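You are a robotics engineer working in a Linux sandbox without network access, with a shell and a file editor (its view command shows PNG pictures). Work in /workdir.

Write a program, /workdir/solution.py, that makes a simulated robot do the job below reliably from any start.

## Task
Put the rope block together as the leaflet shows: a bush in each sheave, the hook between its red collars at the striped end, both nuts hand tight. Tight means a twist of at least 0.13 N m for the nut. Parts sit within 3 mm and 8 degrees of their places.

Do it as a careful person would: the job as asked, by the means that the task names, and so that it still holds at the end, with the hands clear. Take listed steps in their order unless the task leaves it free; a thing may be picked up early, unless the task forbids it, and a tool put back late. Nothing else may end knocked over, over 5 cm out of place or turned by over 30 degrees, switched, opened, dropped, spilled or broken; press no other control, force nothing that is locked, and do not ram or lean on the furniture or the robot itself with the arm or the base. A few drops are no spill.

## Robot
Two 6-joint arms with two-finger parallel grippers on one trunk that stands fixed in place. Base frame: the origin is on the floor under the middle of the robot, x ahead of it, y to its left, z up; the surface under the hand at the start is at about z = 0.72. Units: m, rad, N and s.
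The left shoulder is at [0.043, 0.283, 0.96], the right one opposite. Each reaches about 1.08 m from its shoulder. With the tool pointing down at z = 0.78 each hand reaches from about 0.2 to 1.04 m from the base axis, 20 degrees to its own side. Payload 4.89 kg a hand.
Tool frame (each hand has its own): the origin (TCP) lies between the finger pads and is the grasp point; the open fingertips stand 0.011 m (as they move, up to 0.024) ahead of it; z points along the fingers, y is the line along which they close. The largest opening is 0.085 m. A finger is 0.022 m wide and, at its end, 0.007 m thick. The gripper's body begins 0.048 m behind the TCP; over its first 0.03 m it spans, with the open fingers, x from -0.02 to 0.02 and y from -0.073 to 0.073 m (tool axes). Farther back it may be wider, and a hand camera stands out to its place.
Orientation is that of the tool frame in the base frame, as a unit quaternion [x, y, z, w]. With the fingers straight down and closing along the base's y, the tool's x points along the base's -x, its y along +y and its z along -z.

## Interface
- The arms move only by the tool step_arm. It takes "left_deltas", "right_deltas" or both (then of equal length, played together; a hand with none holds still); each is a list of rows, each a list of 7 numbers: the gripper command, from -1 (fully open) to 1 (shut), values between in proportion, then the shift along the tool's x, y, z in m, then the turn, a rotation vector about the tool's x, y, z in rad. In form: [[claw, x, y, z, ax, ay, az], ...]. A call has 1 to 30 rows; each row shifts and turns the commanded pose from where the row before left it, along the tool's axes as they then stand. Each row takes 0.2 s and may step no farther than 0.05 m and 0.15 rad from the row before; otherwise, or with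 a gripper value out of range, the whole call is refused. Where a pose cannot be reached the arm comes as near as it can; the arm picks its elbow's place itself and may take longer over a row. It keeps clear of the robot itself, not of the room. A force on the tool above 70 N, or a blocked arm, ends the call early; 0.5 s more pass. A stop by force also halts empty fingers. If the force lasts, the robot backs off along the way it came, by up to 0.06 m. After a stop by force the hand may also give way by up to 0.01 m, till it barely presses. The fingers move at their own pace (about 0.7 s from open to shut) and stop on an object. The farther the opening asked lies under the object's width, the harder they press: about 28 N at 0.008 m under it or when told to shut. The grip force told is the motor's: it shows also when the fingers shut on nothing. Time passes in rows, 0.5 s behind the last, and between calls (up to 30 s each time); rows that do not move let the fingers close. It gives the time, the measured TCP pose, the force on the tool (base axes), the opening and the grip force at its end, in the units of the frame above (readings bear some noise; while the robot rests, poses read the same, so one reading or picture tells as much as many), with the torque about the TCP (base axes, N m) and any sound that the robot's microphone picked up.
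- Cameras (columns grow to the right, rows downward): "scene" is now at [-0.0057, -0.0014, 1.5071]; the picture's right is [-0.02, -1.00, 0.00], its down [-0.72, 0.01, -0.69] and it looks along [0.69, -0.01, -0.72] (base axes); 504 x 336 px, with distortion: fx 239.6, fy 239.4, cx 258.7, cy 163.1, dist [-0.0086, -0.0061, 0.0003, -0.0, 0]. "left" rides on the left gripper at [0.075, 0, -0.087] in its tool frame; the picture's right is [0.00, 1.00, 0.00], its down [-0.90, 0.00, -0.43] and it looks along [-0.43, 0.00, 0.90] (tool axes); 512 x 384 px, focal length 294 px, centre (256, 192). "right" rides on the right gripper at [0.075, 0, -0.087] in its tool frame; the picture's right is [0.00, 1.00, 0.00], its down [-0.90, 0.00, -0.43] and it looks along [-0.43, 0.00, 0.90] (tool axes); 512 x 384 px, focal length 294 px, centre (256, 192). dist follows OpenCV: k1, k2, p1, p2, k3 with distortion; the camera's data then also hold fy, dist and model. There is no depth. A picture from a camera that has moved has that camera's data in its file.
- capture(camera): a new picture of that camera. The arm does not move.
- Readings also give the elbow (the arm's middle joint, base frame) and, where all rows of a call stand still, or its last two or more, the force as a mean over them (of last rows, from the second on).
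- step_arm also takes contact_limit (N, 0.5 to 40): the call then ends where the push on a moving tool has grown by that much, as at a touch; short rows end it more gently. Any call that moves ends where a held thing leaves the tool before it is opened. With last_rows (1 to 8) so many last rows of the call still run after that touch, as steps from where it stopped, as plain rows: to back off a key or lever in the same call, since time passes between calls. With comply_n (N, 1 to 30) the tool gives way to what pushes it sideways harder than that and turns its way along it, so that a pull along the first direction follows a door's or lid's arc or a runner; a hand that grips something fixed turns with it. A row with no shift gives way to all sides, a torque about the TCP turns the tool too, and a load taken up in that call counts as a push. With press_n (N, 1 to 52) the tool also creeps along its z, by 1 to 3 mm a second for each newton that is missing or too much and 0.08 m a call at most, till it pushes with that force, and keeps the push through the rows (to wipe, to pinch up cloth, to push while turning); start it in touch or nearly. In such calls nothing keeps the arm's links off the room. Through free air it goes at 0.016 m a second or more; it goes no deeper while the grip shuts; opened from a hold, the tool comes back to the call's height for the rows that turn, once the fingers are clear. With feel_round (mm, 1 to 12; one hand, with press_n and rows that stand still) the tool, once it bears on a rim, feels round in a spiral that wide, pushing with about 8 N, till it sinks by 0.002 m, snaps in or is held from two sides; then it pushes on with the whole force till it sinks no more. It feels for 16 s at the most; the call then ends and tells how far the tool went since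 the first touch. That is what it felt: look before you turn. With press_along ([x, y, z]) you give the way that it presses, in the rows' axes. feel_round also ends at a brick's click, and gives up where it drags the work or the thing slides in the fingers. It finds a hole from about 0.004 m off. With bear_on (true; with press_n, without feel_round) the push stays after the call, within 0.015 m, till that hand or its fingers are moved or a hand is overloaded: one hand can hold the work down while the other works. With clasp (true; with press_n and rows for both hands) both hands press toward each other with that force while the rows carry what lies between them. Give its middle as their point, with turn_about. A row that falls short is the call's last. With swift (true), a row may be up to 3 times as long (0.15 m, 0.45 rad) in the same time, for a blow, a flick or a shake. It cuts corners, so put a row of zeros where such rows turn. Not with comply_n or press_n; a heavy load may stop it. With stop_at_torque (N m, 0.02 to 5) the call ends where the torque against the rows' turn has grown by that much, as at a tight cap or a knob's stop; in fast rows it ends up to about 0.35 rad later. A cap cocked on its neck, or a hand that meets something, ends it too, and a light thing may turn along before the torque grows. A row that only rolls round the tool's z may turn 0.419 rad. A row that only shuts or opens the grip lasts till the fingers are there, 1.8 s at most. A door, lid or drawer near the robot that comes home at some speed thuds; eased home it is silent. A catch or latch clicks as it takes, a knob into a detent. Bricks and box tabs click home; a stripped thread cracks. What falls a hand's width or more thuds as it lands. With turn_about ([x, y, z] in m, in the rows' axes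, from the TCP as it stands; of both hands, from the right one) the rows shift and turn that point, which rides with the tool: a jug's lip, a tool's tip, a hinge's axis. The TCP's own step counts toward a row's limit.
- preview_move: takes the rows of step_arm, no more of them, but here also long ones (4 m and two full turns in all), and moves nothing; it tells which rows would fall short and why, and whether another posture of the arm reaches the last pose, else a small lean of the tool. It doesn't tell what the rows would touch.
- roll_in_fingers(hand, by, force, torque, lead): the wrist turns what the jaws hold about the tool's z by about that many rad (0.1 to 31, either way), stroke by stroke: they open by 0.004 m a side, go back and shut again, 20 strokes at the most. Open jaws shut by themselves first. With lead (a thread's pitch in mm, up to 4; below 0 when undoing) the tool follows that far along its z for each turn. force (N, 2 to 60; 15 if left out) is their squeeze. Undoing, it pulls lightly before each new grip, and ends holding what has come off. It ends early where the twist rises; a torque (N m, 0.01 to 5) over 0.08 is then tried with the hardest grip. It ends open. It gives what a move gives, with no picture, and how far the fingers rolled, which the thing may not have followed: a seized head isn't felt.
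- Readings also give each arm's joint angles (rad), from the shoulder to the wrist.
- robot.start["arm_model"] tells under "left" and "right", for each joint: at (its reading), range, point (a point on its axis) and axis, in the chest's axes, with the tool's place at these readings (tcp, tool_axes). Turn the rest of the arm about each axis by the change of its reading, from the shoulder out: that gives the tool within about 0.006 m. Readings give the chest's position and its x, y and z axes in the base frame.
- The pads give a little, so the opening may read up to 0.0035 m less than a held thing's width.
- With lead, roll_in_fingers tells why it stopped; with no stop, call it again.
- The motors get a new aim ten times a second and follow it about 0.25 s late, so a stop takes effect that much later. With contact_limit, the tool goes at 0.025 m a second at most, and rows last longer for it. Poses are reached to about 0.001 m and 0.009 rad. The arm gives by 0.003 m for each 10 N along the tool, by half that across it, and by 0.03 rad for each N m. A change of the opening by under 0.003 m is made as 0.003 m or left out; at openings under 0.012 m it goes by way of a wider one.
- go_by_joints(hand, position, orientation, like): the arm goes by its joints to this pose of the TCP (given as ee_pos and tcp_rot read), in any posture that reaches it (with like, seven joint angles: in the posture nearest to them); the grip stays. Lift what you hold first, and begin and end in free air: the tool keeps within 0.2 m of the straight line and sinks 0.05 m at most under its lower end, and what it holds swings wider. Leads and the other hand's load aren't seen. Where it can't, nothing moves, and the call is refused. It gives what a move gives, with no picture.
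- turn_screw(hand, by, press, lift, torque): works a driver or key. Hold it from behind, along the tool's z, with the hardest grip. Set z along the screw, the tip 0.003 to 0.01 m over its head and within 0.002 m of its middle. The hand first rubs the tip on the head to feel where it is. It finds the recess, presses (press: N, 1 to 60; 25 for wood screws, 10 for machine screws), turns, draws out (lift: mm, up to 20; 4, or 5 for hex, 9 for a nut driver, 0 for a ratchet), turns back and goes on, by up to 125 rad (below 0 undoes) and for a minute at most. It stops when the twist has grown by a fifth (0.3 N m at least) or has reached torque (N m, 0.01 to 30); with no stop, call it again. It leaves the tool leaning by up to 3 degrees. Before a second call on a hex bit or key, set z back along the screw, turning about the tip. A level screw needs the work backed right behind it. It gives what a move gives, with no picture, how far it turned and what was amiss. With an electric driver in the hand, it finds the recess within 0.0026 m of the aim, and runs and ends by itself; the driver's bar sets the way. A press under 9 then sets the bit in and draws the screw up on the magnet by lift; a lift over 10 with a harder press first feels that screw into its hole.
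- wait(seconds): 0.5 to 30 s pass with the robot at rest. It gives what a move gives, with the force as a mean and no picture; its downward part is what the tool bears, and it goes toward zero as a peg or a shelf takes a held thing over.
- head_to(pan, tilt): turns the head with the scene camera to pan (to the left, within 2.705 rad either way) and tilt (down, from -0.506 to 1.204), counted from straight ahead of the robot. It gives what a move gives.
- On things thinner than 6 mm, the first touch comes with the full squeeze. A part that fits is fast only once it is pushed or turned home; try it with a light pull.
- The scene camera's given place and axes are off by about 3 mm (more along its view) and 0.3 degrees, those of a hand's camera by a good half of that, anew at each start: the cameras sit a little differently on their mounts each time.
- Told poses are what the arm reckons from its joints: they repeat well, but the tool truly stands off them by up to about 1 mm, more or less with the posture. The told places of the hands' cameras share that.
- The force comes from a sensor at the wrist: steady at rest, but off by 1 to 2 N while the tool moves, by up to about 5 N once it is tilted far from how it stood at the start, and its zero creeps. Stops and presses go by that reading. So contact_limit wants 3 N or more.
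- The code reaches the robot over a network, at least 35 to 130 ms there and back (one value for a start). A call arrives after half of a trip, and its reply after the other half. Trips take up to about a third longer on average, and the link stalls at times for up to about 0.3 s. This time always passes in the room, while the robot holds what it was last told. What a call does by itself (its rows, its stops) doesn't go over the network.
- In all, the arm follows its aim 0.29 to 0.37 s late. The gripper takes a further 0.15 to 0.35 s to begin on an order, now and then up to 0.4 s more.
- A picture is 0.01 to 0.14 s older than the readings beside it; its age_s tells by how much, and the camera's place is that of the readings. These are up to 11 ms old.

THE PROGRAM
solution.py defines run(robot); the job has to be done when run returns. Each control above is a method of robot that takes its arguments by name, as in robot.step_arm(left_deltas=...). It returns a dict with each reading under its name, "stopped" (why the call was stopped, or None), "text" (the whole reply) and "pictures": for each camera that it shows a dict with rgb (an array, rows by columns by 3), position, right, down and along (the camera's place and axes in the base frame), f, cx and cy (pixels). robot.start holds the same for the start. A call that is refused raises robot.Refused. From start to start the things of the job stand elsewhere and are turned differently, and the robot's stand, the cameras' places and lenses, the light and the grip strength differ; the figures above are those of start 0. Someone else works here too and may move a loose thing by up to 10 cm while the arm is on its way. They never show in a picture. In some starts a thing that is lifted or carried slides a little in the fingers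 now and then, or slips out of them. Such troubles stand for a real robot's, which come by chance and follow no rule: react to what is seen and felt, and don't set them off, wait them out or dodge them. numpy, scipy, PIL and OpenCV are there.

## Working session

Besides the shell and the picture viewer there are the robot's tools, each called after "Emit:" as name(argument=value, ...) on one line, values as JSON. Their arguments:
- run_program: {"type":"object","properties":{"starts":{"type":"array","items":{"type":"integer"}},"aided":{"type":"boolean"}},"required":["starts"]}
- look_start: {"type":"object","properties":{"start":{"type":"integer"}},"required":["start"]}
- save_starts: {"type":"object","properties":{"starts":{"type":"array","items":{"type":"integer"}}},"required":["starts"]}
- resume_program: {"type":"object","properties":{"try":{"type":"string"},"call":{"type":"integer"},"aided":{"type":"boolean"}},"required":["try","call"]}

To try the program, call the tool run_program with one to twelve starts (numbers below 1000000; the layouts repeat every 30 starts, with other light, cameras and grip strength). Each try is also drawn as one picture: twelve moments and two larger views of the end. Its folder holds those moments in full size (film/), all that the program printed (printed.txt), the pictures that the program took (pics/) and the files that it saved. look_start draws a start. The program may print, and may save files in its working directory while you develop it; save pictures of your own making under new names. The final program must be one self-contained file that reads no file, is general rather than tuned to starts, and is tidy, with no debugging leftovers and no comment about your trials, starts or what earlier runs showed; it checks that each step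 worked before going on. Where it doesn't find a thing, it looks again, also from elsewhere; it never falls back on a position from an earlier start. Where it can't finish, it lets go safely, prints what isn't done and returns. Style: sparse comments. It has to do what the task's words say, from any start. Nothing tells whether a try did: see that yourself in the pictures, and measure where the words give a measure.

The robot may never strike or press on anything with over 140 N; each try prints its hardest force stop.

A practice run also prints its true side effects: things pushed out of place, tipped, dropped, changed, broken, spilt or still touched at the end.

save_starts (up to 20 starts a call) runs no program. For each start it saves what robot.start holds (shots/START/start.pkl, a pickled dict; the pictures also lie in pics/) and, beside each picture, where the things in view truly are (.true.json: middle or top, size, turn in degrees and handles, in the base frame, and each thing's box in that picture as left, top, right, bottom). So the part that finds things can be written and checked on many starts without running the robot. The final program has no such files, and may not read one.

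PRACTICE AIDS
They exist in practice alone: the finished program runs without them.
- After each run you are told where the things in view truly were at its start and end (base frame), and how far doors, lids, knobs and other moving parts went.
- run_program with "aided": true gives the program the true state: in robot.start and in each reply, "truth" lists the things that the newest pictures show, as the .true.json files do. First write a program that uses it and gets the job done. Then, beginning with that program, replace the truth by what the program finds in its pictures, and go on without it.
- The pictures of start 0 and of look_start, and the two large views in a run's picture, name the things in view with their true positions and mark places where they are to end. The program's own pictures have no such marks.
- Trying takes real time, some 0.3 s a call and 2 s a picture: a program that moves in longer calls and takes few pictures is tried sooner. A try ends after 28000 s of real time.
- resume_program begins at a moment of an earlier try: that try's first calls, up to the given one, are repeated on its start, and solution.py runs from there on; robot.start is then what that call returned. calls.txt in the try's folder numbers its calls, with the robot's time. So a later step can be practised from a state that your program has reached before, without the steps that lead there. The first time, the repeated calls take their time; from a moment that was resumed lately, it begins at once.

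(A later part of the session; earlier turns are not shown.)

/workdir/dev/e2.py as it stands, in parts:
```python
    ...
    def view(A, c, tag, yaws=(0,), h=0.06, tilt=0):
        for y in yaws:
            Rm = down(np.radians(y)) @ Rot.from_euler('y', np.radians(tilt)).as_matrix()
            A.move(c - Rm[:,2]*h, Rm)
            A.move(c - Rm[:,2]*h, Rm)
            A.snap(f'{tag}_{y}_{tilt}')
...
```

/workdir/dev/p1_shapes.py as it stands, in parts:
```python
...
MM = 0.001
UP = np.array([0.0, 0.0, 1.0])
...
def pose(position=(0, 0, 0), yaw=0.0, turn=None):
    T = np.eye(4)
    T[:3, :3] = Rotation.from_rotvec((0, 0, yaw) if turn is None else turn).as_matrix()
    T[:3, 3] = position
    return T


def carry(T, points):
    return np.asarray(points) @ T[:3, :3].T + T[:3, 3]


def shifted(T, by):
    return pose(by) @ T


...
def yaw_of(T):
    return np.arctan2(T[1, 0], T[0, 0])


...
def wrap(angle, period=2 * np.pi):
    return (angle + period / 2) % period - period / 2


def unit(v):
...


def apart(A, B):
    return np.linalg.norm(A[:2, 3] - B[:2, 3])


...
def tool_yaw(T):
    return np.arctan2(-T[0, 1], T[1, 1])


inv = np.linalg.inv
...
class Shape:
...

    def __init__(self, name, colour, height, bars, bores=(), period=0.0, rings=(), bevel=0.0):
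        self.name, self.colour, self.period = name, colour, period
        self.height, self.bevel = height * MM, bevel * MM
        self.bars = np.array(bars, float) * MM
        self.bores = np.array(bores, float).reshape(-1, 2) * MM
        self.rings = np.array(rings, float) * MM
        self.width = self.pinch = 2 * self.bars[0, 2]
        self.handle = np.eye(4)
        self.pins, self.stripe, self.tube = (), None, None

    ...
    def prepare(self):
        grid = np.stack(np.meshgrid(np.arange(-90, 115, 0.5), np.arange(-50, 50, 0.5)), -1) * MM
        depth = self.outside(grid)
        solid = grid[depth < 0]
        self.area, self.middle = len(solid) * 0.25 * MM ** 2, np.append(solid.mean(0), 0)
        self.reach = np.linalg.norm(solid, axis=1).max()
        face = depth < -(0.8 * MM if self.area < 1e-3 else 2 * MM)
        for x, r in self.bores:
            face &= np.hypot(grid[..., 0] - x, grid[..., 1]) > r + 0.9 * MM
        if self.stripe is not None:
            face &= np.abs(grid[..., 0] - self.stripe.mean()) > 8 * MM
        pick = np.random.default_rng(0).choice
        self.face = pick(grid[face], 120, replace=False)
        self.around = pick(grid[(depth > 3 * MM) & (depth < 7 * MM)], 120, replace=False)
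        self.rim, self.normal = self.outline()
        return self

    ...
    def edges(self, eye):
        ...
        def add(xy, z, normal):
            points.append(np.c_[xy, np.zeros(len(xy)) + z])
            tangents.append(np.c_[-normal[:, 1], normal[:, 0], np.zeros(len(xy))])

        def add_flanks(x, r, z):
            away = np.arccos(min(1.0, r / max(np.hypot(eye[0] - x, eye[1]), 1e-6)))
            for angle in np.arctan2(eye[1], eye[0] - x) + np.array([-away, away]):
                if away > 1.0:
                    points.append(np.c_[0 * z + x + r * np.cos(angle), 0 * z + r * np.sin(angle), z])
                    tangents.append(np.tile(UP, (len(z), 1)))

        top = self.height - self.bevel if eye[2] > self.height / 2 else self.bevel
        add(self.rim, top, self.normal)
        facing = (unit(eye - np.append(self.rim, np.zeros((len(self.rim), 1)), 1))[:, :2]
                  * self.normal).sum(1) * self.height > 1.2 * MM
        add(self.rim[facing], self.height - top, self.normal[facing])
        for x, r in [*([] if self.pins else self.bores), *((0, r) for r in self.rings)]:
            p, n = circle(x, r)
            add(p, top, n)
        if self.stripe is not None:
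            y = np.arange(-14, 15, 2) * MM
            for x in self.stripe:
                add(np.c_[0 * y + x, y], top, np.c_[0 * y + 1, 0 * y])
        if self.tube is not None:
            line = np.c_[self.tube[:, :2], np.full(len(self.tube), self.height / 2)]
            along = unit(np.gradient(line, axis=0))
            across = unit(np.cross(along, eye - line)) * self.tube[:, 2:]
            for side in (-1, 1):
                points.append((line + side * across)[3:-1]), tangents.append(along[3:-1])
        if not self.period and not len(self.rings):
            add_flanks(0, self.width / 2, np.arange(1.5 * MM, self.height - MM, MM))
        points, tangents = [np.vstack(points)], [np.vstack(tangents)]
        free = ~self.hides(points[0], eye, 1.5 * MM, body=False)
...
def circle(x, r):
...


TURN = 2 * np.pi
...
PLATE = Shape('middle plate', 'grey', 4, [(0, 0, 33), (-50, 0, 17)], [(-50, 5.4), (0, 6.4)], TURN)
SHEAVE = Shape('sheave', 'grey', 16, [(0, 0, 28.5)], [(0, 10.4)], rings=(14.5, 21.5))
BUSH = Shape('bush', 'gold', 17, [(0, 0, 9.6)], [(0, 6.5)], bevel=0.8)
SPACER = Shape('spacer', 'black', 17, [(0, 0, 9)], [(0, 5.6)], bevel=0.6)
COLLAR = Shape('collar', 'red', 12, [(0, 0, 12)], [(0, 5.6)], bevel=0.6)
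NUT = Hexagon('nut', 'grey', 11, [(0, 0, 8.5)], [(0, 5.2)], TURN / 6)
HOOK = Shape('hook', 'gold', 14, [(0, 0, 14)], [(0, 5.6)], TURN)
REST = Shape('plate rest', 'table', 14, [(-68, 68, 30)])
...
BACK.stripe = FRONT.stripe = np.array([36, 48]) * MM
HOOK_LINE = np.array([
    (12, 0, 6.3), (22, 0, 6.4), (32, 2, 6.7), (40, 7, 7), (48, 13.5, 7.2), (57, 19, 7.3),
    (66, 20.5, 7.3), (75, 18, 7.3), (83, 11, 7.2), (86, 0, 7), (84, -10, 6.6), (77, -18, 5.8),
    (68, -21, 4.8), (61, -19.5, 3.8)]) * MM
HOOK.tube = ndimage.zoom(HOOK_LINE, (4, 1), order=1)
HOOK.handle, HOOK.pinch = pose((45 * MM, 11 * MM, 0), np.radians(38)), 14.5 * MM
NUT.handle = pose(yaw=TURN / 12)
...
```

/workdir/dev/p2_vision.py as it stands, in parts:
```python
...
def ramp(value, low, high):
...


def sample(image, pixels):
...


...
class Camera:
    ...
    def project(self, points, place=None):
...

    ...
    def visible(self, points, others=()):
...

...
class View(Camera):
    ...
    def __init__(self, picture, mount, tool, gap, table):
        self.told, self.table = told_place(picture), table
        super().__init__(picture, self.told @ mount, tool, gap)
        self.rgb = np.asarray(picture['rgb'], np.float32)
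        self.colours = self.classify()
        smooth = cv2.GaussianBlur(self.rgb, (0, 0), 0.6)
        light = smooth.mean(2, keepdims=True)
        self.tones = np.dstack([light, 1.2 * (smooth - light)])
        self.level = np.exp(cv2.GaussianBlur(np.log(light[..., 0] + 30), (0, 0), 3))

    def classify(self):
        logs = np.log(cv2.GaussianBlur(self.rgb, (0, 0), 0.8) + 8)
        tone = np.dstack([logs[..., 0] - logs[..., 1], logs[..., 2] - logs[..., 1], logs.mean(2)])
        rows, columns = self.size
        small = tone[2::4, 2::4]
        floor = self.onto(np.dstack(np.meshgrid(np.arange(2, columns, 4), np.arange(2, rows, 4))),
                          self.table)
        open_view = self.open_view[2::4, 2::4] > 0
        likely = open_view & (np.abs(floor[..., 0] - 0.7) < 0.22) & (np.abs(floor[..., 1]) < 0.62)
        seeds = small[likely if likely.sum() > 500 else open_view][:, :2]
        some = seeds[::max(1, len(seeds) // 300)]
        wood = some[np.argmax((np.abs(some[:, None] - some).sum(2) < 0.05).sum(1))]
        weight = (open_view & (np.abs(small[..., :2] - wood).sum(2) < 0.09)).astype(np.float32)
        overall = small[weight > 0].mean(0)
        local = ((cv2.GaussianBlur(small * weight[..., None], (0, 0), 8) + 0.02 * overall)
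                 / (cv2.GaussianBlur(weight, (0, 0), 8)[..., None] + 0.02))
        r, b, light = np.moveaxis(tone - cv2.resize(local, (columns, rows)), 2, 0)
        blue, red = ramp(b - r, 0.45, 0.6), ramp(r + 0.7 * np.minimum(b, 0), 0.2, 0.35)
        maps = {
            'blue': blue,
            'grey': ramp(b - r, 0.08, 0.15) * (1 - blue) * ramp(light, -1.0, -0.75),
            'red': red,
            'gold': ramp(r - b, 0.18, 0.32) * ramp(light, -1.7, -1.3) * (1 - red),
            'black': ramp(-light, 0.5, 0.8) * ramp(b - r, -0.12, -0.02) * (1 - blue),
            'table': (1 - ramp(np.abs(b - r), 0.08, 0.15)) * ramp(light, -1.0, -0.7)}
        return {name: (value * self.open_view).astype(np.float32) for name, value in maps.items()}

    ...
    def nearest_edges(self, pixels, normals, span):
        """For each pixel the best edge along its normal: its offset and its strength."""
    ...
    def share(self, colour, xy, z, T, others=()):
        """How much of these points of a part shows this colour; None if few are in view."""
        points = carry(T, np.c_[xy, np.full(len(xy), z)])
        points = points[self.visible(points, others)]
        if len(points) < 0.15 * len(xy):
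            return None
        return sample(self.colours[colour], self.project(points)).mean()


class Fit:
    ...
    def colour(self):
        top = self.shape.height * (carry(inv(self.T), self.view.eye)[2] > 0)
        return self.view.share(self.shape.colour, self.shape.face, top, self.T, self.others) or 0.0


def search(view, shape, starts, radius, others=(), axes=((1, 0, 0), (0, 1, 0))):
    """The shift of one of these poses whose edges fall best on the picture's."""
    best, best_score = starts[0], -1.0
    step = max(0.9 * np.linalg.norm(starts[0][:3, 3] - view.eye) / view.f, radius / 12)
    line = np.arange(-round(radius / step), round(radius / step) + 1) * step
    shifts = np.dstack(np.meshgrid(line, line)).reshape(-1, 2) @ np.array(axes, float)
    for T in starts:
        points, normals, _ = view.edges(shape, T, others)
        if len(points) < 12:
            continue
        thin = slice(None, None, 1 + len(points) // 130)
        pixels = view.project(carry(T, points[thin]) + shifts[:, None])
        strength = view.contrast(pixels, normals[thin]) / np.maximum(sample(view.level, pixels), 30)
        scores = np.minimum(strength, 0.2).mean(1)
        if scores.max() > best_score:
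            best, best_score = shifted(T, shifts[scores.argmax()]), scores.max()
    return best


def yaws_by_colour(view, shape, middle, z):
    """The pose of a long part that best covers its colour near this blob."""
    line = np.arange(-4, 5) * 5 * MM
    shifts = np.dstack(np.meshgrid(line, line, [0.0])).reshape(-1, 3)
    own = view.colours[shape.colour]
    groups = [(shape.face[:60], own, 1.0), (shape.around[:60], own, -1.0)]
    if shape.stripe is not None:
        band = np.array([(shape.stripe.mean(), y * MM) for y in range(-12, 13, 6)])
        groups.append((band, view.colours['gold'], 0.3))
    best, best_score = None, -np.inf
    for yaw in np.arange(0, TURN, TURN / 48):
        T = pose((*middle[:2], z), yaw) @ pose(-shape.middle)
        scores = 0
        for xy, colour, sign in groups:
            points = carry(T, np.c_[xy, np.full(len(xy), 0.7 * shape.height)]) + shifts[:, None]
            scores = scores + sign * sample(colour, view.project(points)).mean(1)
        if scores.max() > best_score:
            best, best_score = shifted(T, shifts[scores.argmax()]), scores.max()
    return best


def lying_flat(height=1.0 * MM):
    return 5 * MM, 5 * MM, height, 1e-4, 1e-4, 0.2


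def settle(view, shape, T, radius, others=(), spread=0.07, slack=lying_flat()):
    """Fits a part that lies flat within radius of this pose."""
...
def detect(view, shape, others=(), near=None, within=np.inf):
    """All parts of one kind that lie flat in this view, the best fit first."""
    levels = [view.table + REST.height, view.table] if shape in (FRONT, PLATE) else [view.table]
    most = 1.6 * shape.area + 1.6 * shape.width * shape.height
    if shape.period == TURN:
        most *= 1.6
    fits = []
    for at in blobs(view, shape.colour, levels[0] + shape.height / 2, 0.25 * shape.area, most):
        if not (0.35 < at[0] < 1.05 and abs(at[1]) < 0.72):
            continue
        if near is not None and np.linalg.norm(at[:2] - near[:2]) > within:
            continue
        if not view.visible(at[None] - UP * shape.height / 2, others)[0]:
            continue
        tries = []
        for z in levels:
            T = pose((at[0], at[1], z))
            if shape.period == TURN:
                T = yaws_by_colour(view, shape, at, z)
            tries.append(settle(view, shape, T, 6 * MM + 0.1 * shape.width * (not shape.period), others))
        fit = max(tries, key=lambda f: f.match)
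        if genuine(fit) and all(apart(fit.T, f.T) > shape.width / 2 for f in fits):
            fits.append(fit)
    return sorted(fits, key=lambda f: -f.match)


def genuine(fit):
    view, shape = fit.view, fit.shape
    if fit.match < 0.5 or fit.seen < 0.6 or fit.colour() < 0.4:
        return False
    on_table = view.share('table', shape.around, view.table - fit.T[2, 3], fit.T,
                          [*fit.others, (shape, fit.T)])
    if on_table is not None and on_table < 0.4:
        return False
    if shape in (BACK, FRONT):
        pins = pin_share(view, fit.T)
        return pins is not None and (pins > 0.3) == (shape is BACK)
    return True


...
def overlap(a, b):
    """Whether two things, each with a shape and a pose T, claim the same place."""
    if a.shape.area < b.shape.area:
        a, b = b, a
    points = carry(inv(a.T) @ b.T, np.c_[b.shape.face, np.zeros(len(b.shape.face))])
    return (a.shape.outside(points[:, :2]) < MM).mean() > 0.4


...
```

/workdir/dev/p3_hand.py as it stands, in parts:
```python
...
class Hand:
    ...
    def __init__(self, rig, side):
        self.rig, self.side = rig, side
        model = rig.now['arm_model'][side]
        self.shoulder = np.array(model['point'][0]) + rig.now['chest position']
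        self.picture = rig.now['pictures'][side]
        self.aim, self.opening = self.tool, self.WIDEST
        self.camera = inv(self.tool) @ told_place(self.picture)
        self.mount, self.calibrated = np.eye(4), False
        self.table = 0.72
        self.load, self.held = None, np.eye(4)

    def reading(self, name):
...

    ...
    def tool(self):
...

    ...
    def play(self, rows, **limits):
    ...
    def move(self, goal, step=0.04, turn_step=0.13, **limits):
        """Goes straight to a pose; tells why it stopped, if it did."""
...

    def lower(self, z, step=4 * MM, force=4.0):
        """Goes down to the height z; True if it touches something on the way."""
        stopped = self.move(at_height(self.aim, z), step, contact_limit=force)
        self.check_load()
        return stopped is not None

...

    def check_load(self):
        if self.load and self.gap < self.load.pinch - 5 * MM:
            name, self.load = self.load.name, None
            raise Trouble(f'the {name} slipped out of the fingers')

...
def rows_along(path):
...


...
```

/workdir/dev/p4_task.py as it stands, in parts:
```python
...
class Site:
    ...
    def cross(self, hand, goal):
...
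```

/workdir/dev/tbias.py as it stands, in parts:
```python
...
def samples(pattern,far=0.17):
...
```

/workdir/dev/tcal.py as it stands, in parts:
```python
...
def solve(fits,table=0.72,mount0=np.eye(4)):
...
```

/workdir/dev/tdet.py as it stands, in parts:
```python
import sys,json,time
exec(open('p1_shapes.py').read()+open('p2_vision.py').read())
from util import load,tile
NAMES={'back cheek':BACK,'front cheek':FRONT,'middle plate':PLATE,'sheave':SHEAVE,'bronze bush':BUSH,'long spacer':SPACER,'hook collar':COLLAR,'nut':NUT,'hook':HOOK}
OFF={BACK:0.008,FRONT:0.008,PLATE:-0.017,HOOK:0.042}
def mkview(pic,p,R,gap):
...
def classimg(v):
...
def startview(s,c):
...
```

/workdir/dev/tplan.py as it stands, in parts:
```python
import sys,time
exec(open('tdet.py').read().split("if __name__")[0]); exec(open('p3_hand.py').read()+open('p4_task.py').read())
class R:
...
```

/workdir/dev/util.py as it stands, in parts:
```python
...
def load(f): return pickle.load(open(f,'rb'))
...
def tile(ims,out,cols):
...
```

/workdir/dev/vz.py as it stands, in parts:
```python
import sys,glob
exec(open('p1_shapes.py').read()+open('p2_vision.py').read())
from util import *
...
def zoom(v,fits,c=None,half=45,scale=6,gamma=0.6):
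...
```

```bash
cd /workdir/dev; python3 - <<'E'
s=open('p1_shapes.py').read()
s=s.replace("""    def __init__(self, name, colour, height, bars, bores=(), period=0.0, rings=(), bevel=0.0):
        self.name, self.colour, self.period = name, colour, period
        self.height, self.bevel = height * MM, bevel * MM
""","""    def __init__(self, name, colour, height, bars, bores=(), period=0.0, rings=(), bevel=0.0, chamfer=0.0):
        self.name, self.colour, self.period = name, colour, period
        self.height, self.bevel, self.chamfer = height * MM, bevel * MM, chamfer * MM
""")
s=s.replace("""        for x, r in [*([] if self.pins else self.bores), *((0, r) for r in self.rings)]:
            p, n = circle(x, r)
            add(p, top, n)
""","""        for x, r in () if self.pins else self.bores:
            p, n = circle(x, r)
            add(p, self.height - self.chamfer, n)
        for r in self.rings:
            p, n = circle(0, r)
            add(p, top, n)
""")
s=s.replace("""        top = self.height - self.bevel if eye[2] > self.height / 2 else self.bevel
""","""        top = self.height - self.bevel
""")
s=s.replace("""[(0, 0, 28.5)], [(0, 10.4)], rings=(14.5, 21.5))""","""[(0, 0, 28.8)], [(0, 10.3)], rings=(14.5, 21.9), bevel=0.1, chamfer=1.0)""")
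s=s.replace("""[(0, 0, 9.6)], [(0, 6.5)], bevel=0.8)""","""[(0, 0, 9.8)], [(0, 6.35)], bevel=0.8, chamfer=0.8)""")
s=s.replace("""[(0, 0, 9)], [(0, 5.6)], bevel=0.6)""","""[(0, 0, 9)], [(0, 5.5)], bevel=0.6, chamfer=0.9)""")
s=s.replace("""[(0, 0, 12)], [(0, 5.6)], bevel=0.6)""","""[(0, 0, 12)], [(0, 5.4)], bevel=0.6, chamfer=0.9)""")
open('p1_shapes.py','w').write(s)
E
python3 tmodel.py | sed 's/np.float64//' | grep -v nut
cat > thook.py <<'E'
import sys
exec(open('tmodel.py').read().split("# radial")[0])
S=[(f,v,T) for f,v,sh,T in samples('../runs/013*/v*.pkl') if sh is HOOK]
print(len(S))
line=HOOK_LINE.copy()
for it in range(6):
    HOOK.tube = ndimage.zoom(line, (4, 1), order=1); HOOK.prepare()
    A=[];b=[];M=[];Y=[];ring={}
    al=unit(np.gradient(line[:,:2],axis=0)); nl=np.c_[-al[:,1],al[:,0]]
    Wt=ndimage.zoom(np.eye(len(line)),(4,1),order=1)
    for f,v,T in S:
        fit=settle(v,HOOK,shifted(T,(0,0,v.table-0.72)),3*MM,slack=lying_flat(0.05*MM)); M.append(fit.match); Y.append(np.degrees(wrap(yaw_of(fit.T)-yaw_of(T))))
        eye=carry(inv(fit.T),v.eye)
        L=np.c_[HOOK.tube[:,:2],np.full(len(HOOK.tube),HOOK.height/2)]; along=unit(np.gradient(L,axis=0)); ac=unit(np.cross(along,eye-L))
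        for side in (-1,1):
            P=L+side*ac*HOOK.tube[:,2:]; W=carry(fit.T,P); px=v.project(W)
            n=unit(v.project(carry(fit.T,P+along*1e-4))-px)[:,::-1]*(1,-1)
            off,st=v.nearest_edges(px,n,3); ok=v.visible(W)&(st>0.08); ok[:3]=False; ok[-1]=False
            dr=((v.project(carry(fit.T,P+side*ac*MM))-px)*n).sum(1)
            dn=((v.project(carry(fit.T,P+np.c_[Wt@nl,np.zeros(len(P))]*MM))-px)*n).sum(1)
            for i in np.where(ok)[0]: A.append(np.r_[Wt[i]*dn[i],Wt[i]*dr[i]]); b.append(off[i])
        P,found,normals,close=fit.pairs; px=v.project(carry(fit.T,P)); off,st=v.nearest_edges(px,normals,3)
        rad=unit(P*(1,1,0)); dpx=((v.project(carry(fit.T,P+rad*MM))-px)*normals).sum(1); sd=rad[:,:2]@unit(eye[:2])
        for p,o,s,d,q in zip(P,off,st,dpx,sd):
            if s>0.06 and np.hypot(*p[:2])<0.0145 and abs(p[2]-0.007)>0.006: ring.setdefault((round(np.hypot(*p[:2])*1000,1),round(p[2]*1000),'near' if q>0.6 else 'far' if q<-0.6 else 'side'),[]).append(o/d)
    A=np.array(A);b=np.array(b);w=np.ones(len(b))
    for _ in range(4):
        x=np.linalg.solve(A.T*w@A+np.eye(A.shape[1])*3,A.T*w@b); w=1/(1+((b-A@x)/0.7)**2)
    n=len(line); line[:,:2]+=nl*x[:n,None]*MM; line[:,2]+=x[n:]*MM
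    print(it,np.mean(M),np.min(M),np.mean(Y),np.std(b-A@x))
print(np.round(line*1000,1).tolist())
for k in sorted(ring): print(k,len(ring[k]),np.median(ring[k]).round(2))
E
python3 thook.py | sed 's/np.float64//'
```

```text
('bush', (6.4), 'top', 'far') 0   28  0.02 ±0.31 | 11   30  0.05 ±0.44 | 17   28 -0.03 ±0.31 | 22   44 -0.18 ±0.52
('bush', (6.4), 'top', 'near') 0   28 -0.06 ±0.13 | 11   30 -0.03 ±0.14 | 17   28 -0.14 ±0.11 | 22   44 -0.32 ±0.15
('bush', (6.4), 'top', 'side') 0   40  0.30 ±0.32 | 11   36  0.26 ±0.36 | 17   40  0.27 ±0.35 | 22   56  0.24 ±0.30
('bush', (9.8), 'bot', 'near') 0   48 -0.07 ±0.05 | 11   48 -0.03 ±0.06 | 17   46 -0.05 ±0.05 | 22   70 -0.17 ±0.08
('bush', (9.8), 'bot', 'side') 0   19 -0.07 ±0.08 | 11   19 -0.02 ±0.07 | 17   21 -0.01 ±0.08 | 22   30 -0.12 ±0.14
('bush', (9.8), 'flank', 'side') 0  120 -0.10 ±0.29 | 11  120 -0.00 ±0.22 | 17  120 -0.05 ±0.21 | 22  177 -0.11 ±0.27
('bush', (9.8), 'top', 'far') 0   48  0.04 ±0.11 | 11   48  0.11 ±0.08 | 17   46  0.07 ±0.11 | 22   70 -0.04 ±0.08
('bush', (9.8), 'top', 'near') 0   48  0.17 ±0.29 | 11   45  0.19 ±0.41 | 17   44  0.22 ±0.34 | 22   70  0.36 ±0.46
('bush', (9.8), 'top', 'side') 0   64  0.14 ±0.33 | 11   64  0.18 ±0.35 | 17   68  0.20 ±0.27 | 22  100  0.05 ±0.31
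('collar', (5.4), 'top', 'far') 0   28  0.07 ±0.05 | 11   28  0.05 ±0.05 | 17   28  0.06 ±0.30 | 22   30 -0.06 ±0.08
('collar', (5.4), 'top', 'near') 0   28  0.10 ±0.08 | 11   28  0.03 ±0.06 | 17   28  0.00 ±0.13 | 22   30 -0.22 ±0.10
('collar', (5.4), 'top', 'side') 0   40  0.05 ±0.15 | 11   40 -0.00 ±0.10 | 17   40  0.01 ±0.26 | 22   36 -0.08 ±0.17
('collar', (12.0), 'bot', 'near') 0   58  0.05 ±0.18 | 11   56  0.07 ±0.23 | 17   58  0.01 ±0.19 | 22   56 -0.14 ±0.25
('collar', (12.0), 'bot', 'side') 0   17 -0.05 ±0.06 | 11   18 -0.04 ±0.12 | 17   17 -0.06 ±0.10 | 22   17 -0.11 ±0.09
('collar', (12.0), 'flank', 'side') 0   80 -0.09 ±0.17 | 11   80 -0.16 ±0.25 | 17   80 -0.12 ±0.20 | 22   80 -0.08 ±0.21
('collar', (12.0), 'top', 'far') 0   58  0.07 ±0.06 | 11   56  0.03 ±0.06 | 17   58  0.01 ±0.10 | 22   56 -0.04 ±0.06
('collar', (12.0), 'top', 'near') 0   57  0.02 ±0.28 | 11   56  0.04 ±0.21 | 17   57  0.04 ±0.36 | 22   46  0.27 ±0.31
('collar', (12.0), 'top', 'side') 0   76  0.06 ±0.24 | 11   80  0.03 ±0.27 | 17   76  0.04 ±0.21 | 22   80 -0.03 ±0.32
('sheave', (10.3), 'top', 'far') 0   48  0.14 ±0.07 | 11   48  0.12 ±0.05 | 17   48  0.13 ±0.04 | 22   93  0.05 ±0.23
('sheave', (10.3), 'top', 'near') 0   48  0.20 ±0.15 | 11   48  0.23 ±0.13 | 17   48  0.20 ±0.15 | 22   96  0.05 ±0.12
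('sheave', (10.3), 'top', 'side') 0   64  0.05 ±0.24 | 11   63  0.08 ±0.21 | 17   64  0.10 ±0.31 | 22  128  0.23 ±0.38
('sheave', (14.5), 'top', 'far') 0   70  0.17 ±0.13 | 11   63  0.18 ±0.13 | 17   69  0.27 ±0.14 | 22   93  0.32 ±0.19
('sheave', (14.5), 'top', 'near') 0   47 -0.13 ±0.10 | 11   56 -0.14 ±0.09 | 17   42 -0.12 ±0.08 | 22   79 -0.03 ±0.11
('sheave', (14.5), 'top', 'side') 0   99 -0.00 ±0.06 | 11   97 -0.00 ±0.08 | 17   96  0.03 ±0.05 | 22  188  0.06 ±0.08
('sheave', (21.9), 'top', 'far') 0   81  0.26 ±0.08 | 11   83  0.25 ±0.09 | 17   75  0.33 ±0.08 | 22  147  0.23 ±0.11
('sheave', (21.9), 'top', 'near') 0  104 -0.03 ±0.05 | 11  104 -0.02 ±0.07 | 17  102  0.01 ±0.05 | 22  189  0.07 ±0.13
('sheave', (21.9), 'top', 'side') 0  144  0.07 ±0.09 | 11  144  0.07 ±0.09 | 17  148  0.11 ±0.09 | 22  290  0.07 ±0.09
('sheave', (28.8), 'bot', 'near') 0  142  0.04 ±0.08 | 11  144  0.04 ±0.07 | 17  142  0.08 ±0.16 | 22  284  0.06 ±0.08
('sheave', (28.8), 'bot', 'side') 0   15  0.10 ±0.08 | 11   15  0.10 ±0.08 | 17   17  0.16 ±0.17 | 22   29  0.07 ±0.09
('sheave', (28.8), 'top', 'far') 0  142 -0.05 ±0.10 | 11  144 -0.12 ±0.10 | 17  142 -0.00 ±0.06 | 22  284  0.06 ±0.12
('sheave', (28.8), 'top', 'near') 0  138  0.33 ±0.32 | 11  143  0.34 ±0.42 | 17  137  0.45 ±0.36 | 22  254  0.35 ±0.58
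('sheave', (28.8), 'top', 'side') 0  196  0.06 ±0.26 | 11  192 -0.03 ±0.20 | 17  196  0.11 ±0.21 | 22  391  0.11 ±0.20
('spacer', (5.5), 'top', 'far') 0   28  0.02 ±0.04 | 11   29  0.01 ±0.10 | 17   28 -0.02 ±0.06 | 22   28 -0.01 ±0.25
('spacer', (5.5), 'top', 'near') 0   28  0.03 ±0.20 | 11   29  0.07 ±0.17 | 17   28 -0.06 ±0.14 | 22   28  0.07 ±0.18
('spacer', (5.5), 'top', 'side') 0   40  0.08 ±0.30 | 11   38  0.13 ±0.41 | 17   40  0.20 ±0.34 | 22   38  0.30 ±0.30
('spacer', (9.0), 'bot', 'near') 0   43  0.07 ±0.06 | 11   42  0.06 ±0.07 | 17   44  0.02 ±0.05 | 22   42 -0.19 ±0.10
('spacer', (9.0), 'bot', 'side') 0   17 -0.02 ±0.06 | 11   19 -0.02 ±0.05 | 17   16 -0.06 ±0.05 | 22   17 -0.22 ±0.07
('spacer', (9.0), 'flank', 'side') 0  120 -0.10 ±0.09 | 11  120 -0.10 ±0.09 | 17  120 -0.11 ±0.08 | 22  120 -0.30 ±0.12
('spacer', (9.0), 'top', 'far') 0   43  0.08 ±0.06 | 11   42  0.06 ±0.04 | 17   44  0.04 ±0.04 | 22   42 -0.06 ±0.05
('spacer', (9.0), 'top', 'near') 0   42  0.03 ±0.35 | 11   41 -0.01 ±0.30 | 17   43  0.03 ±0.45 | 22   33  0.19 ±0.37
('spacer', (9.0), 'top', 'side') 0   58  0.05 ±0.21 | 11   60  0.02 ±0.28 | 17   56  0.01 ±0.22 | 22   59 -0.09 ±0.26
21
0 0.6813411 0.58277076 -0.10006769798758139 0.7497285503340808
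1 0.88875264 0.7989463 -0.12548019471738275 0.3997458247765446
2 0.8920833 0.801507 -0.13353322480514862 0.3987945042426027
3 0.8926328 0.7951416 -0.13447050323027993 0.39838386160556843
4 0.8944793 0.80149215 -0.13542762242589945 0.398284084148956
5 0.8930934 0.8015064 -0.13300588688684897 0.3985553976885066
[[12.0, 0.7, 6.0], [22.0, -0.1, 5.9], [32.2, 1.5, 5.9], [40.5, 6.3, 6.1], [48.4, 12.9, 6.4], [57.0, 18.9, 6.5], [66.0, 20.9, 6.7], [75.5, 18.9, 6.7], [83.9, 11.5, 6.8], [87.2, 0.1, 6.9], [84.6, -10.3, 6.8], [77.1, -18.2, 5.6], [68.0, -20.9, 4.6], [60.8, -20.6, 3.9]]
((5.6), 14, 'far') 147 -0.43
((5.6), 14, 'near') 147 -0.14
((5.6), 14, 'side') 210 -0.32
((14.0), 0, 'near') 280 -0.4
((14.0), 0, 'side') 3 -0.88
((14.0), 14, 'far') 304 -0.05
((14.0), 14, 'near') 321 0.33
((14.0), 14, 'side') 351 0.0
```

```bash
cd /workdir/dev; python3 - <<'E'
s=open('p1_shapes.py').read()
a=s.index("HOOK_LINE = np.array(["); b=s.index("HOOK.tube = ")
s=s[:a]+"""HOOK_LINE = np.array([
    (12, 0.5, 6), (22, 0, 5.9), (32.2, 1.5, 5.9), (40.5, 6.3, 6.1), (48.4, 12.9, 6.4), (57, 18.9, 6.5),
    (66, 20.9, 6.7), (75.5, 18.9, 6.7), (83.9, 11.5, 6.8), (87.2, 0, 6.9), (84.6, -10.3, 6.8),
    (77.1, -18.2, 5.6), (68, -20.9, 4.6), (60.8, -20.6, 3.9)]) * MM
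"""+s[b:]
s=s.replace("""[(0, 0, 14)], [(0, 5.6)], TURN)""","""[(0, 0, 14)], [(0, 5.3)], TURN, bevel=0.5, chamfer=0.4)""")
s=s.replace("""pose((45 * MM, 11 * MM, 0), np.radians(38)), 14.5 * MM""","""pose((45.5 * MM, 10.5 * MM, 0), np.radians(38)), 13.5 * MM""")
s=s.replace("[(0, 10.3)], rings=(14.5, 21.9)","[(0, 10.45)], rings=(14.5, 22)")
open('p1_shapes.py','w').write(s)
E
cat > t.py <<'E'
import glob,numpy as np
from util import load
for r in sorted(glob.glob('../runs/013*')):
    last=None; out=[]
    for f in sorted(glob.glob(r+'/v*.pkl')):
        d=load(f)
        if d['done']<5 or not d['truth']: continue
        T={t['name']:t for t in d['truth']}
        if 'hook' in T and 'back cheek' in T and T['hook']['centre'][2]>0.73:
            k=(d['done'],T['hook']['yaw'],T['back cheek']['yaw'],T['hook']['tilt'])
            if k!=last: out.append(f[-8:-4]+':%d h%d b%d t%d'%k)
            last=k
    print(r,' | '.join(out))
E
python3 t.py; grep -n "felt\|=== step" ../runs/013_start11/log.txt | cut -c1-120 | tail -14;  grep -h "stroke" ../runs/013_start0/log.txt | cut -c1-150; cat ../runs/013_start0/printed.txt | tail -40 | cut -c1-200
```

```text
../runs/013_start0 0157:5 h-1 b-2 t0 | 0166:5 h-2 b-2 t5 | 0169:6 h-2 b-2 t5 | 0189:7 h-2 b-2 t5 | 0210:8 h-2 b-2 t5 | 0228:8 h-3 b-2 t5 | 0231:9 h-3 b-2 t5 | 0251:10 h-3 b-2 t5 | 0269:10 h-2 b-2 t5 | 0271:11 h-2 b-2 t5 | 0340:11 h-4 b-4 t0 | 0342:12 h-4 b-4 t0 | 0413:12 h-7 b-6 t0
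../runs/013_start11 0196:5 h-42 b-43 t0 | 0205:5 h-44 b-43 t5 | 0207:6 h-44 b-43 t5 | 0226:6 h-40 b-43 t5 | 0228:7 h-40 b-43 t5 | 0254:8 h-40 b-43 t5 | 0273:8 h-39 b-43 t5 | 0275:9 h-39 b-43 t5 | 0294:9 h-38 b-42 t5 | 0296:10 h-38 b-42 t5 | 0321:10 h-37 b-42 t5 | 0323:11 h-37 b-42 t5 | 0392:11 h-38 b-45 t0 | 0396:12 h-38 b-45 t0 | 0481:12 h-37 b-45 t0
../runs/013_start17 0172:5 h-22 b-22 t0 | 0181:5 h-23 b-22 t5 | 0183:6 h-23 b-22 t5 | 0204:7 h-23 b-22 t5 | 0225:8 h-23 b-22 t5 | 0246:9 h-23 b-22 t5 | 0266:10 h-23 b-22 t5 | 0288:11 h-23 b-22 t5 | 0357:11 h-23 b-23 t0 | 0360:12 h-23 b-23 t0 | 0430:12 h-24 b-23 t0
../runs/013_start22 0194:5 h13 b13 t0 | 0203:5 h12 b13 t5 | 0205:6 h12 b13 t5 | 0230:6 h13 b13 t5 | 0232:7 h13 b13 t5 | 0251:7 h10 b11 t5 | 0253:8 h10 b11 t5 | 0289:8 h10 b12 t5 | 0291:9 h10 b12 t5 | 0337:10 h10 b12 t5 | 0358:11 h10 b12 t5 | 0427:11 h10 b12 t0 | 0429:12 h10 b12 t0 | 0498:12 h9 b11 t0
112:[205 316s] === step 6 collar
121:[220 353s]   felt collar [ -0.6   1.6 -28.4] 
125:[226 360s] === step 7 spacer
140:[252 393s] === step 8 bush
150:[267 415s]   felt bush [ -0.3   1.6 -23.2] topped in row 2 (left hand): it sank and bears again, or is held from two
154:[273 421s] === step 9 sheave
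165:[289 447s]   felt sheave [ -1.9   1.9 -17. ] topped in row 2 (left hand): it sank and bears again, or is held from t
168:[294 452s] === step 10 front cheek
181:[315 485s]   felt front cheek [ -0.4   0.2 -17.3] topped in row 2 (left hand): it sank and bears again, or is held f
185:[321 491s] === step 11 nut
194:[336 529s]   felt nut [ 5.1  2.4 -5. ] 
212:[392 719s] === step 12 nut
220:[408 744s] === step 12 nut
229:[424 785s]   felt nut [ 1.2  2.4 -5.4] 
[286 494s]   stroke None z 802.1 yaw -115 [0.0, 0.4, -3.2] [-0.08, -0.06, 0.02] 0.0167
[290 508s]   stroke None z 802.1 yaw -115 [0.1, 0.8, -0.4] [-0.11, -0.03, 0.04] 0.0167
[294 523s]   stroke None z 802.2 yaw -115 [-0.5, 0.5, 4.5] [-0.01, -0.01, 0.01] 0.0167
[298 538s]   stroke None z 800.0 yaw -115 [0.2, 0.2, -0.7] [-0.03, 0.0, 0.01] 0.0167
[302 554s]   stroke None z 800.0 yaw -115 [-0.1, 0.0, -0.1] [0.02, -0.04, 0.03] 0.0167
[306 568s]   stroke None z 800.0 yaw -116 [-0.2, 0.8, 4.7] [-0.03, 0.03, 0.02] 0.0167
[310 584s]   stroke None z 797.3 yaw -115 [0.5, 0.4, -2.7] [-0.1, 0.01, 0.0] 0.0167
[314 599s]   stroke None z 797.4 yaw -115 [0.8, 0.6, -0.2] [-0.09, -0.07, 0.03] 0.0167
[318 613s]   stroke None z 797.6 yaw -115 [-0.9, 0.7, 4.1] [0.0, 0.0, 0.04] 0.0167
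[322 628s]   stroke None z 795.1 yaw -115 [0.1, 0.8, -2.5] [-0.14, -0.05, -0.01] 0.0167
[326 643s]   stroke None z 795.4 yaw -116 [0.0, 0.2, -0.4] [-0.01, 0.03, 0.04] 0.0167
[331 665s]   stroke None z 795.2 yaw -115 [-0.1, 0.7, -2.9] [-0.13, -0.05, 0.04] 0.0167
[335 679s]   stroke stopped in row 12 (left hand): the torqu z 795.8 yaw 28 [0.5, 0.5, -0.2] [-0.04, 0.05, -0.09] 0.0167
[357 731s]   stroke None z 800.9 yaw -111 [0.7, -2.3, 0.0] [-0.02, 0.04, 0.02] 0.0167
[361 746s]   stroke None z 800.9 yaw -112 [-0.6, -0.1, -0.8] [0.03, 0.0, 0.01] 0.0167
[365 762s]   stroke None z 801.0 yaw -112 [-0.2, 0.2, -0.4] [-0.01, -0.07, 0.01] 0.0167
[369 777s]   stroke None z 800.5 yaw -112 [0.7, -2.2, 4.3] [-0.08, 0.09, 0.04] 0.0167
[373 792s]   stroke None z 798.3 yaw -112 [-0.5, 0.7, -0.2] [-0.07, -0.03, 0.02] 0.0167
[377 806s]   stroke None z 798.7 yaw -112 [-0.2, 1.0, 4.5] [-0.05, -0.03, 0.04] 0.0167
[381 821s]   stroke None z 796.2 yaw -112 [0.0, 0.8, -0.3] [-0.1, -0.03, 0.04] 0.0167
[385 835s]   stroke None z 796.2 yaw -112 [0.1, 0.6, 0.0] [-0.11, -0.02, 0.02] 0.0167
[389 850s]   stroke None z 796.1 yaw -112 [0.2, 0.0, -2.7] [0.0, -0.02, -0.01] 0.0167
[394 873s]   stroke None z 796.0 yaw -112 [-0.4, 0.3, -2.1] [-0.05, -0.09, 0.02] 0.0167
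[399 895s]   stroke None z 796.3 yaw -113 [-0.3, 0.9, 0.0] [-0.09, -0.04, 0.02] 0.0167
[404 916s]   stroke None z 793.6 yaw -113 [3.2, -0.8, -0.1] [-0.16, -0.06, 0.11] 0.017
[408 928s]   stroke stopped in row 6 (left hand): the torque z 794.5 yaw 50 [0.0, 0.4, -1.0] [-0.1, -0.09, -0.05] 0.017
[116]   felt sheave [  2.2   1.1 -17.5] 
[138]   felt middle plate [ -0.1   1.5 -27.8] 
[143] shift front cheek
[146] Looking again: the front cheek is not where it was.
[284]   felt nut [-1.6 -1.4 -0.6] 
[355]   felt nut [-2.6  0.2 -1.3] 
[414] END done 13
```

```bash
cd /workdir/dev; python3 - <<'E'
s=open('p3_hand.py').read()
a=s.index("    def lower(self, z"); b=s.index("    def check_load")
s=s[:a]+'''    def follow(self, path):
        self.play(rows_along([self.aim, *path]))
        self.aim = path[-1]
        self.check_load()

    def lower(self, z, step=4 * MM, force=4.0):
        """Goes down to the height z; True if it touches something on the way."""
        stopped = self.move(shifted(self.aim, (z - self.tool[2, 3]) * UP), step, contact_limit=force)
        self.check_load()
        return stopped is not None

    def home_in(self, goal, lever):
        """Comes down over a pose again and again till the joints' play is taken up."""
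        for _ in range(5):
            shift = (goal - self.tool)[:3, 3] * (1, 1, 0)
            turn = wrap(tool_yaw(goal) - tool_yaw(self.tool))
            if np.hypot(np.linalg.norm(shift), lever * turn) < 0.25 * MM:
                return
            aim = shifted(self.aim @ pose(yaw=-turn * (lever > 0)), shift)
            self.follow([shifted(aim, rise * MM * UP) for rise in (6, 6, 4, 2, 0)])

    def rest(self):
        """The steady force and torque on the tool."""
        self.play(np.zeros((3, 6)))
        return np.array([*self.reading('wrist_force'), *self.reading('torque')])

    def rub(self, radius):
        """Goes once round a small circle, level."""
        angles = np.arange(13) * TURN / 10
        self.follow([shifted(self.aim, radius * np.array([np.cos(a), np.sin(a), 0])) for a in angles] + [self.aim])

'''+s[b:]
s=s.replace("""        self.load, self.held = None, np.eye(4)
""","""        self.load, self.held, self.match = None, np.eye(4), 0.0
""")
open('p3_hand.py','w').write(s)

s=open('p2_vision.py').read()
a=s.index("def yaws_by_colour"); b=s.index("def lying_flat")
s=s[:a]+'''def by_colour(view, patches, middle, radius):
    """The level pose near middle at which patches (points, colour, weight) best meet their colours."""
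    line = np.arange(-radius, radius + MM, 5 * MM)
    shifts = np.dstack(np.meshgrid(line, line, [0.0])).reshape(-1, 3)
    best, best_score = None, -np.inf
    for yaw in np.arange(0, TURN, TURN / 48):
        T = pose(middle, yaw)
        scores = sum(weight * sample(view.colours[colour], view.project(carry(T, points) + shifts[:, None])).mean(1)
                     for points, colour, weight in patches)
        if scores.max() > best_score:
            best, best_score = shifted(T, shifts[scores.argmax()]), scores.max()
    return best


def level(xy, z):
    return np.c_[xy, np.full(len(xy), z)]


def long_part(view, shape, middle):
    """The pose of a long part that best covers a blob of its colour."""
    patches = [(shape.face[:60], shape.colour, 1.0), (shape.around[:60], shape.colour, -1.0)]
    if shape.stripe is not None:
        patches.append((shape.band, 'gold', 0.3))
    patches = [(level(xy, 0.7 * shape.height) - shape.middle, *rest) for xy, *rest in patches]
    return by_colour(view, patches, middle, 0.02) @ pose(-shape.middle)


'''+s[b:]
s=s.replace("T = yaws_by_colour(view, shape, at, z)","T = long_part(view, shape, T[:3, 3])")
s=s.replace("self.level","self.brightness").replace("view.level","view.brightness")
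s=s.replace("points = carry(T, np.c_[xy, np.full(len(xy), z)])","points = carry(T, level(xy, z))")
s=s.replace("np.c_[b.shape.face, np.zeros(len(b.shape.face))]","level(b.shape.face, 0)")
a=s.index("def level(xy"); b=s.index("def long_part")
s=s[:a]+s[b:]
s=s.replace("        top = self.shape.height * (carry(inv(self.T), self.view.eye)[2] > 0)\n        return self.view.share(self.shape.colour, self.shape.face, top, self.T, self.others) or 0.0",
"        shape = self.shape\n        return self.view.share(shape.colour, shape.face, shape.height, self.T, self.others) or 0.0")
open('p2_vision.py','w').write(s)

s=open('p1_shapes.py').read()
s=s.replace('''def apart(A, B):''','''def level(xy, z):
    return np.c_[xy, np.zeros(len(xy)) + z]


def apart(A, B):''')
s=s.replace("""            points.append(np.c_[xy, np.zeros(len(xy)) + z])
            tangents.append(np.c_[-normal[:, 1], normal[:, 0], np.zeros(len(xy))])""","""            points.append(level(xy, z))
            tangents.append(level(normal[:, ::-1] * (-1, 1), 0))""")
s=s.replace("""        facing = (unit(eye - np.append(self.rim, np.zeros((len(self.rim), 1)), 1))[:, :2]
                  * self.normal).sum(1) * self.height > 1.2 * MM""","""        facing = (unit(eye - level(self.rim, 0))[:, :2] * self.normal).sum(1) * self.height > 1.2 * MM""")
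s=s.replace("line = np.c_[self.tube[:, :2], np.full(len(self.tube), self.height / 2)]","line = level(self.tube[:, :2], self.height / 2)")
s=s.replace("""            face &= np.abs(grid[..., 0] - self.stripe.mean()) > 8 * MM
""","""            face &= np.abs(grid[..., 0] - self.stripe.mean()) > 8 * MM
            self.band = np.array([(self.stripe.mean(), y * MM) for y in range(-12, 13, 6)])
""")
open('p1_shapes.py','w').write(s)
E
sed -i 's/^OFF={BACK:0.008/OFF={BACK:0.008/' tdet.py; time python3 tdet.py
```

```text
MISS 2 left hook seen 0.77 match 0.90 col 1.00 [ 54. 237.] 
MISS 3 right back cheek seen 0.77 match 0.94 col 0.85 [359. 215.] None
FALSE 4 left bush [0.816 0.257 0.72 ] seen 1.00 match 0.55 col 0.43 [325. 250.]
MISS 6 left spacer seen 1.00 match 0.68 col 0.43 [ 67. 276.] 
FALSE 9 left bush [0.716 0.195 0.72 ] seen 1.00 match 0.58 col 0.44 [237. 231.]
MISS 12 left spacer seen 1.00 match 0.73 col 0.49 [243. 329.] 
MISS 12 right bush seen 1.00 match 0.96 col 1.00 [452. 165.] 
MISS 12 right bush seen 1.00 match 0.86 col 1.00 [466. 235.] 
MISS 12 right collar seen 1.00 match 0.97 col 0.98 [480. 252.] 
MISS 12 right nut seen 1.00 match 0.94 col 0.00 [441. 218.] 
FALSE 14 right bush [ 0.967 -0.065  0.72 ] seen 1.00 match 0.57 col 0.49 [369. 337.]
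MISS 15 right spacer seen 0.75 match 0.88 col 0.90 [497. 109.] 
FALSE 16 right bush [ 0.843 -0.043  0.72 ] seen 0.82 match 0.54 col 1.00 [439. 268.]
MISS 20 right spacer seen 0.96 match 0.68 col 0.44 [493. 277.] 
MISS 21 right hook seen 0.93 match 1.00 col 0.98 [346. 245.] 
MISS 24 left hook seen 0.84 match 0.99 col 0.97 [ 45. 255.] 
MISS 27 left hook seen 0.82 match 0.99 col 0.80 [ 51. 240.] 
FALSE 27 left middle plate [0.758 0.347 0.721] seen 0.67 match 0.82 col 1.00 [387. 230.]
MISS 28 left hook seen 0.92 match 0.98 col 0.99 [ 63. 217.] 
MISS 28 right spacer seen 1.00 match 0.51 col 0.48 [483. 245.] 
MISS 29 left hook seen 0.82 match 0.95 col 0.94 [ 52. 288.] 
482 16 5 0.6321921348571777
back cheek 39 [-0.19  0.41 -0.24  0.06  0.89  0.89] [2.05 2.   0.92 0.32 0.06 0.04] [0.73 0.76]
middle plate 27 [ 0.65  0.02 -1.37  0.47  0.93  1.  ] [3.07 1.92 4.16 2.09 0.06 0.01] [0.78 0.94]
front cheek 29 [ 0.44 -0.02 -1.67  0.01  0.87  0.99] [3.66 1.94 3.97 0.28 0.03 0.01] [0.81 0.95]
sheave 61 [-0.53 -0.27 -0.07  0.    0.92  1.  ] [2.06 1.49 0.66 0.   0.07 0.  ] [0.72 0.98]
bush 83 [-0.14  0.7  -0.06  0.    0.95  0.95] [1.9  2.3  0.14 0.   0.06 0.07] [0.71 0.53]
spacer 70 [-0.09  0.38 -0.19  0.    0.83  0.73] [2.26 1.97 0.07 0.   0.08 0.16] [0.66 0.41]
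collar 78 [ 0.08  0.54 -0.23  0.    0.98  0.98] [2.   2.21 0.13 0.   0.02 0.01] [0.88 0.94]
hook 31 [-0.51  1.19 -0.3  -0.19  0.95  0.95] [2.78 1.95 0.35 2.49 0.12 0.06] [0.51 0.68]
nut 64 [ 0.18  0.17 -0.03  0.68  0.97  0.97] [1.8  1.6  0.04 3.09 0.05 0.06] [0.78 0.67]
real	0m51.353s
user	0m46.125s
sys	0m0.775s
```

```bash
cd /workdir/dev; cat > t.py <<'E'
import sys
exec(open('tdet.py').read().split("if __name__")[0])
ims=[]
for s,c in ((12,'right'),(12,'left'),(28,'right')):
    v=startview(s,c); ims+=[v.rgb.astype(np.uint8)]
for s,c in ((12,'right'),(12,'left'),(28,'right')):
    v=startview(s,c); ims+=[classimg(v)]
tile(ims,'m.png',3)
E
python3 t.py
```

```text
(no output)
```

View /workdir/dev/m.png

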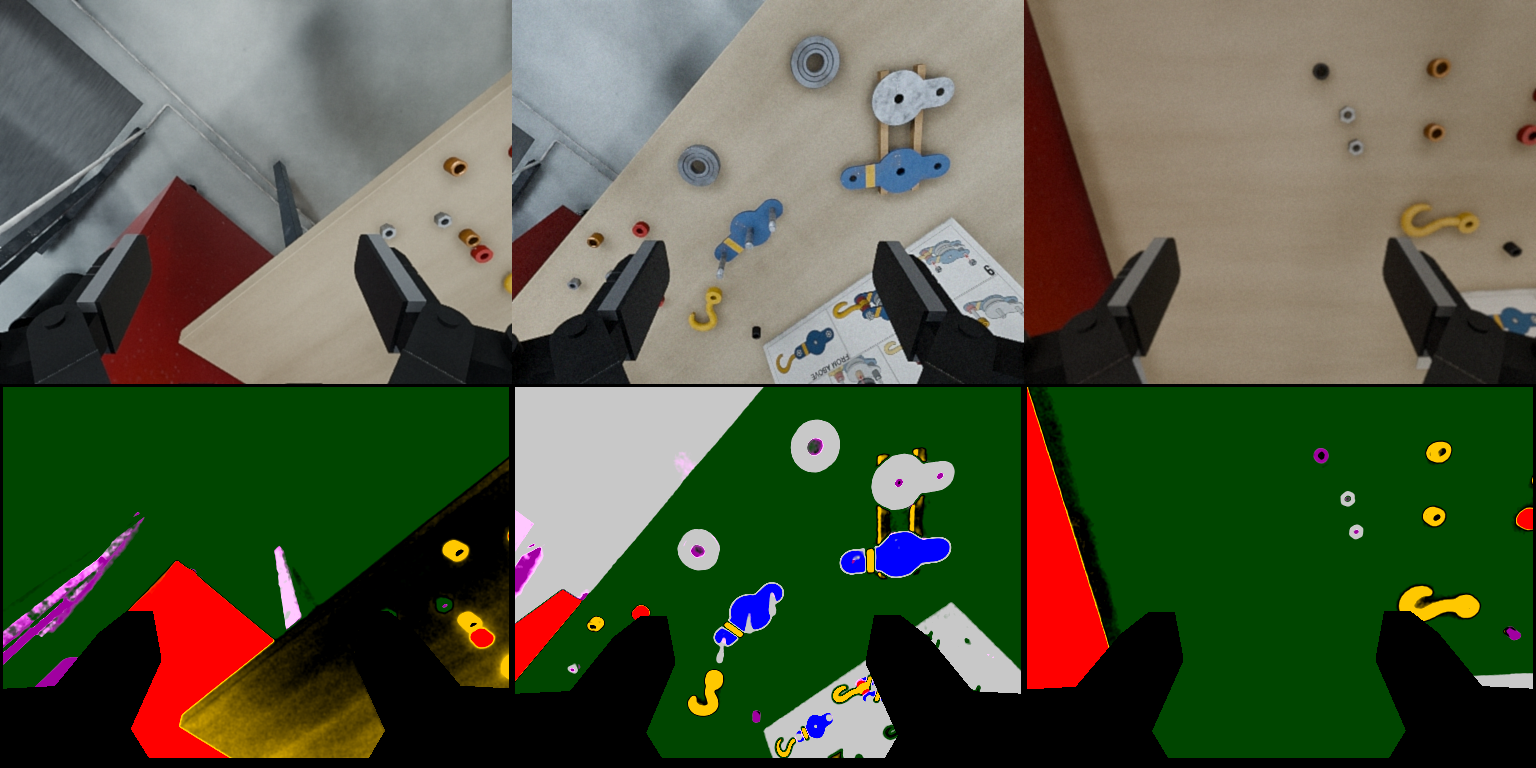

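```bash
cd /workdir/dev; python3 - <<'E'
s=open('p2_vision.py').read()
s=s.replace("ramp(-light, 0.5, 0.8) * ramp(b - r, -0.12, -0.02) * (1 - blue)","ramp(-light, 0.45, 0.75) * ramp(b - r, -0.25, -0.1) * (1 - blue)")
s=s.replace("(np.abs(floor[..., 1]) < 0.62)","(np.abs(floor[..., 1]) < 0.46)")
s=s.replace("if fit.match < 0.5 or fit.seen < 0.6 or fit.colour() < 0.4:","if fit.match < 0.6 or fit.seen < 0.6 or fit.colour() < 0.35:")
open('p2_vision.py','w').write(s)
E
python3 tdet.py
```

```text
MISS 2 left hook seen 0.77 match 0.90 col 1.00 [ 54. 237.] 
MISS 3 right back cheek seen 0.77 match 0.94 col 0.84 [359. 215.] None
MISS 8 right hook seen 1.00 match 1.00 col 0.93 [316. 307.] 
MISS 9 left hook seen 0.82 match 0.98 col 0.88 [ 48. 283.] 
MISS 12 right bush seen 1.00 match 0.96 col 1.00 [452. 165.] 
MISS 12 right bush seen 1.00 match 0.86 col 1.00 [466. 235.] 
MISS 12 right collar seen 1.00 match 0.97 col 0.98 [480. 252.] 
MISS 12 right nut seen 1.00 match 0.94 col 0.00 [441. 218.] 
MISS 15 right spacer seen 0.75 match 0.88 col 0.91 [497. 109.] 
MISS 21 right hook seen 0.93 match 1.00 col 0.98 [346. 245.] 
MISS 24 left hook seen 0.84 match 0.99 col 0.97 [ 45. 255.] 
MISS 27 left hook seen 0.82 match 0.99 col 0.80 [ 51. 240.] 
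FALSE 27 left middle plate [0.758 0.347 0.721] seen 0.67 match 0.82 col 1.00 [387. 230.]
MISS 28 left hook seen 0.92 match 0.98 col 0.99 [ 63. 217.] 
MISS 29 left hook seen 0.82 match 0.95 col 0.94 [ 52. 288.] 
484 14 1 0.6450426578521729
back cheek 39 [-0.19  0.4  -0.24  0.06  0.89  0.89] [2.05 2.   0.92 0.32 0.06 0.04] [0.73 0.76]
middle plate 27 [ 0.65  0.02 -1.37  0.47  0.93  1.  ] [3.07 1.92 4.16 2.09 0.06 0.01] [0.78 0.94]
front cheek 29 [ 0.44 -0.02 -1.67  0.01  0.87  0.99] [3.66 1.94 3.97 0.28 0.03 0.01] [0.81 0.95]
sheave 61 [-0.53 -0.27 -0.07  0.    0.92  1.  ] [2.06 1.49 0.66 0.   0.07 0.  ] [0.72 0.98]
bush 83 [-0.14  0.7  -0.06  0.    0.95  0.95] [1.9  2.3  0.14 0.   0.06 0.07] [0.71 0.53]
spacer 74 [-0.04  0.34 -0.18  0.    0.82  0.74] [2.24 2.05 0.08 0.   0.09 0.17] [0.64 0.4 ]
collar 78 [ 0.08  0.54 -0.23  0.    0.98  0.98] [2.   2.21 0.13 0.   0.02 0.01] [0.88 0.94]
hook 29 [-0.38  1.12 -0.29 -0.5   0.96  0.95] [2.78 1.97 0.34 2.   0.09 0.06] [0.63 0.68]
nut 64 [ 0.18  0.17 -0.03  0.68  0.97  0.97] [1.8  1.6  0.04 3.09 0.05 0.06] [0.78 0.67]
```

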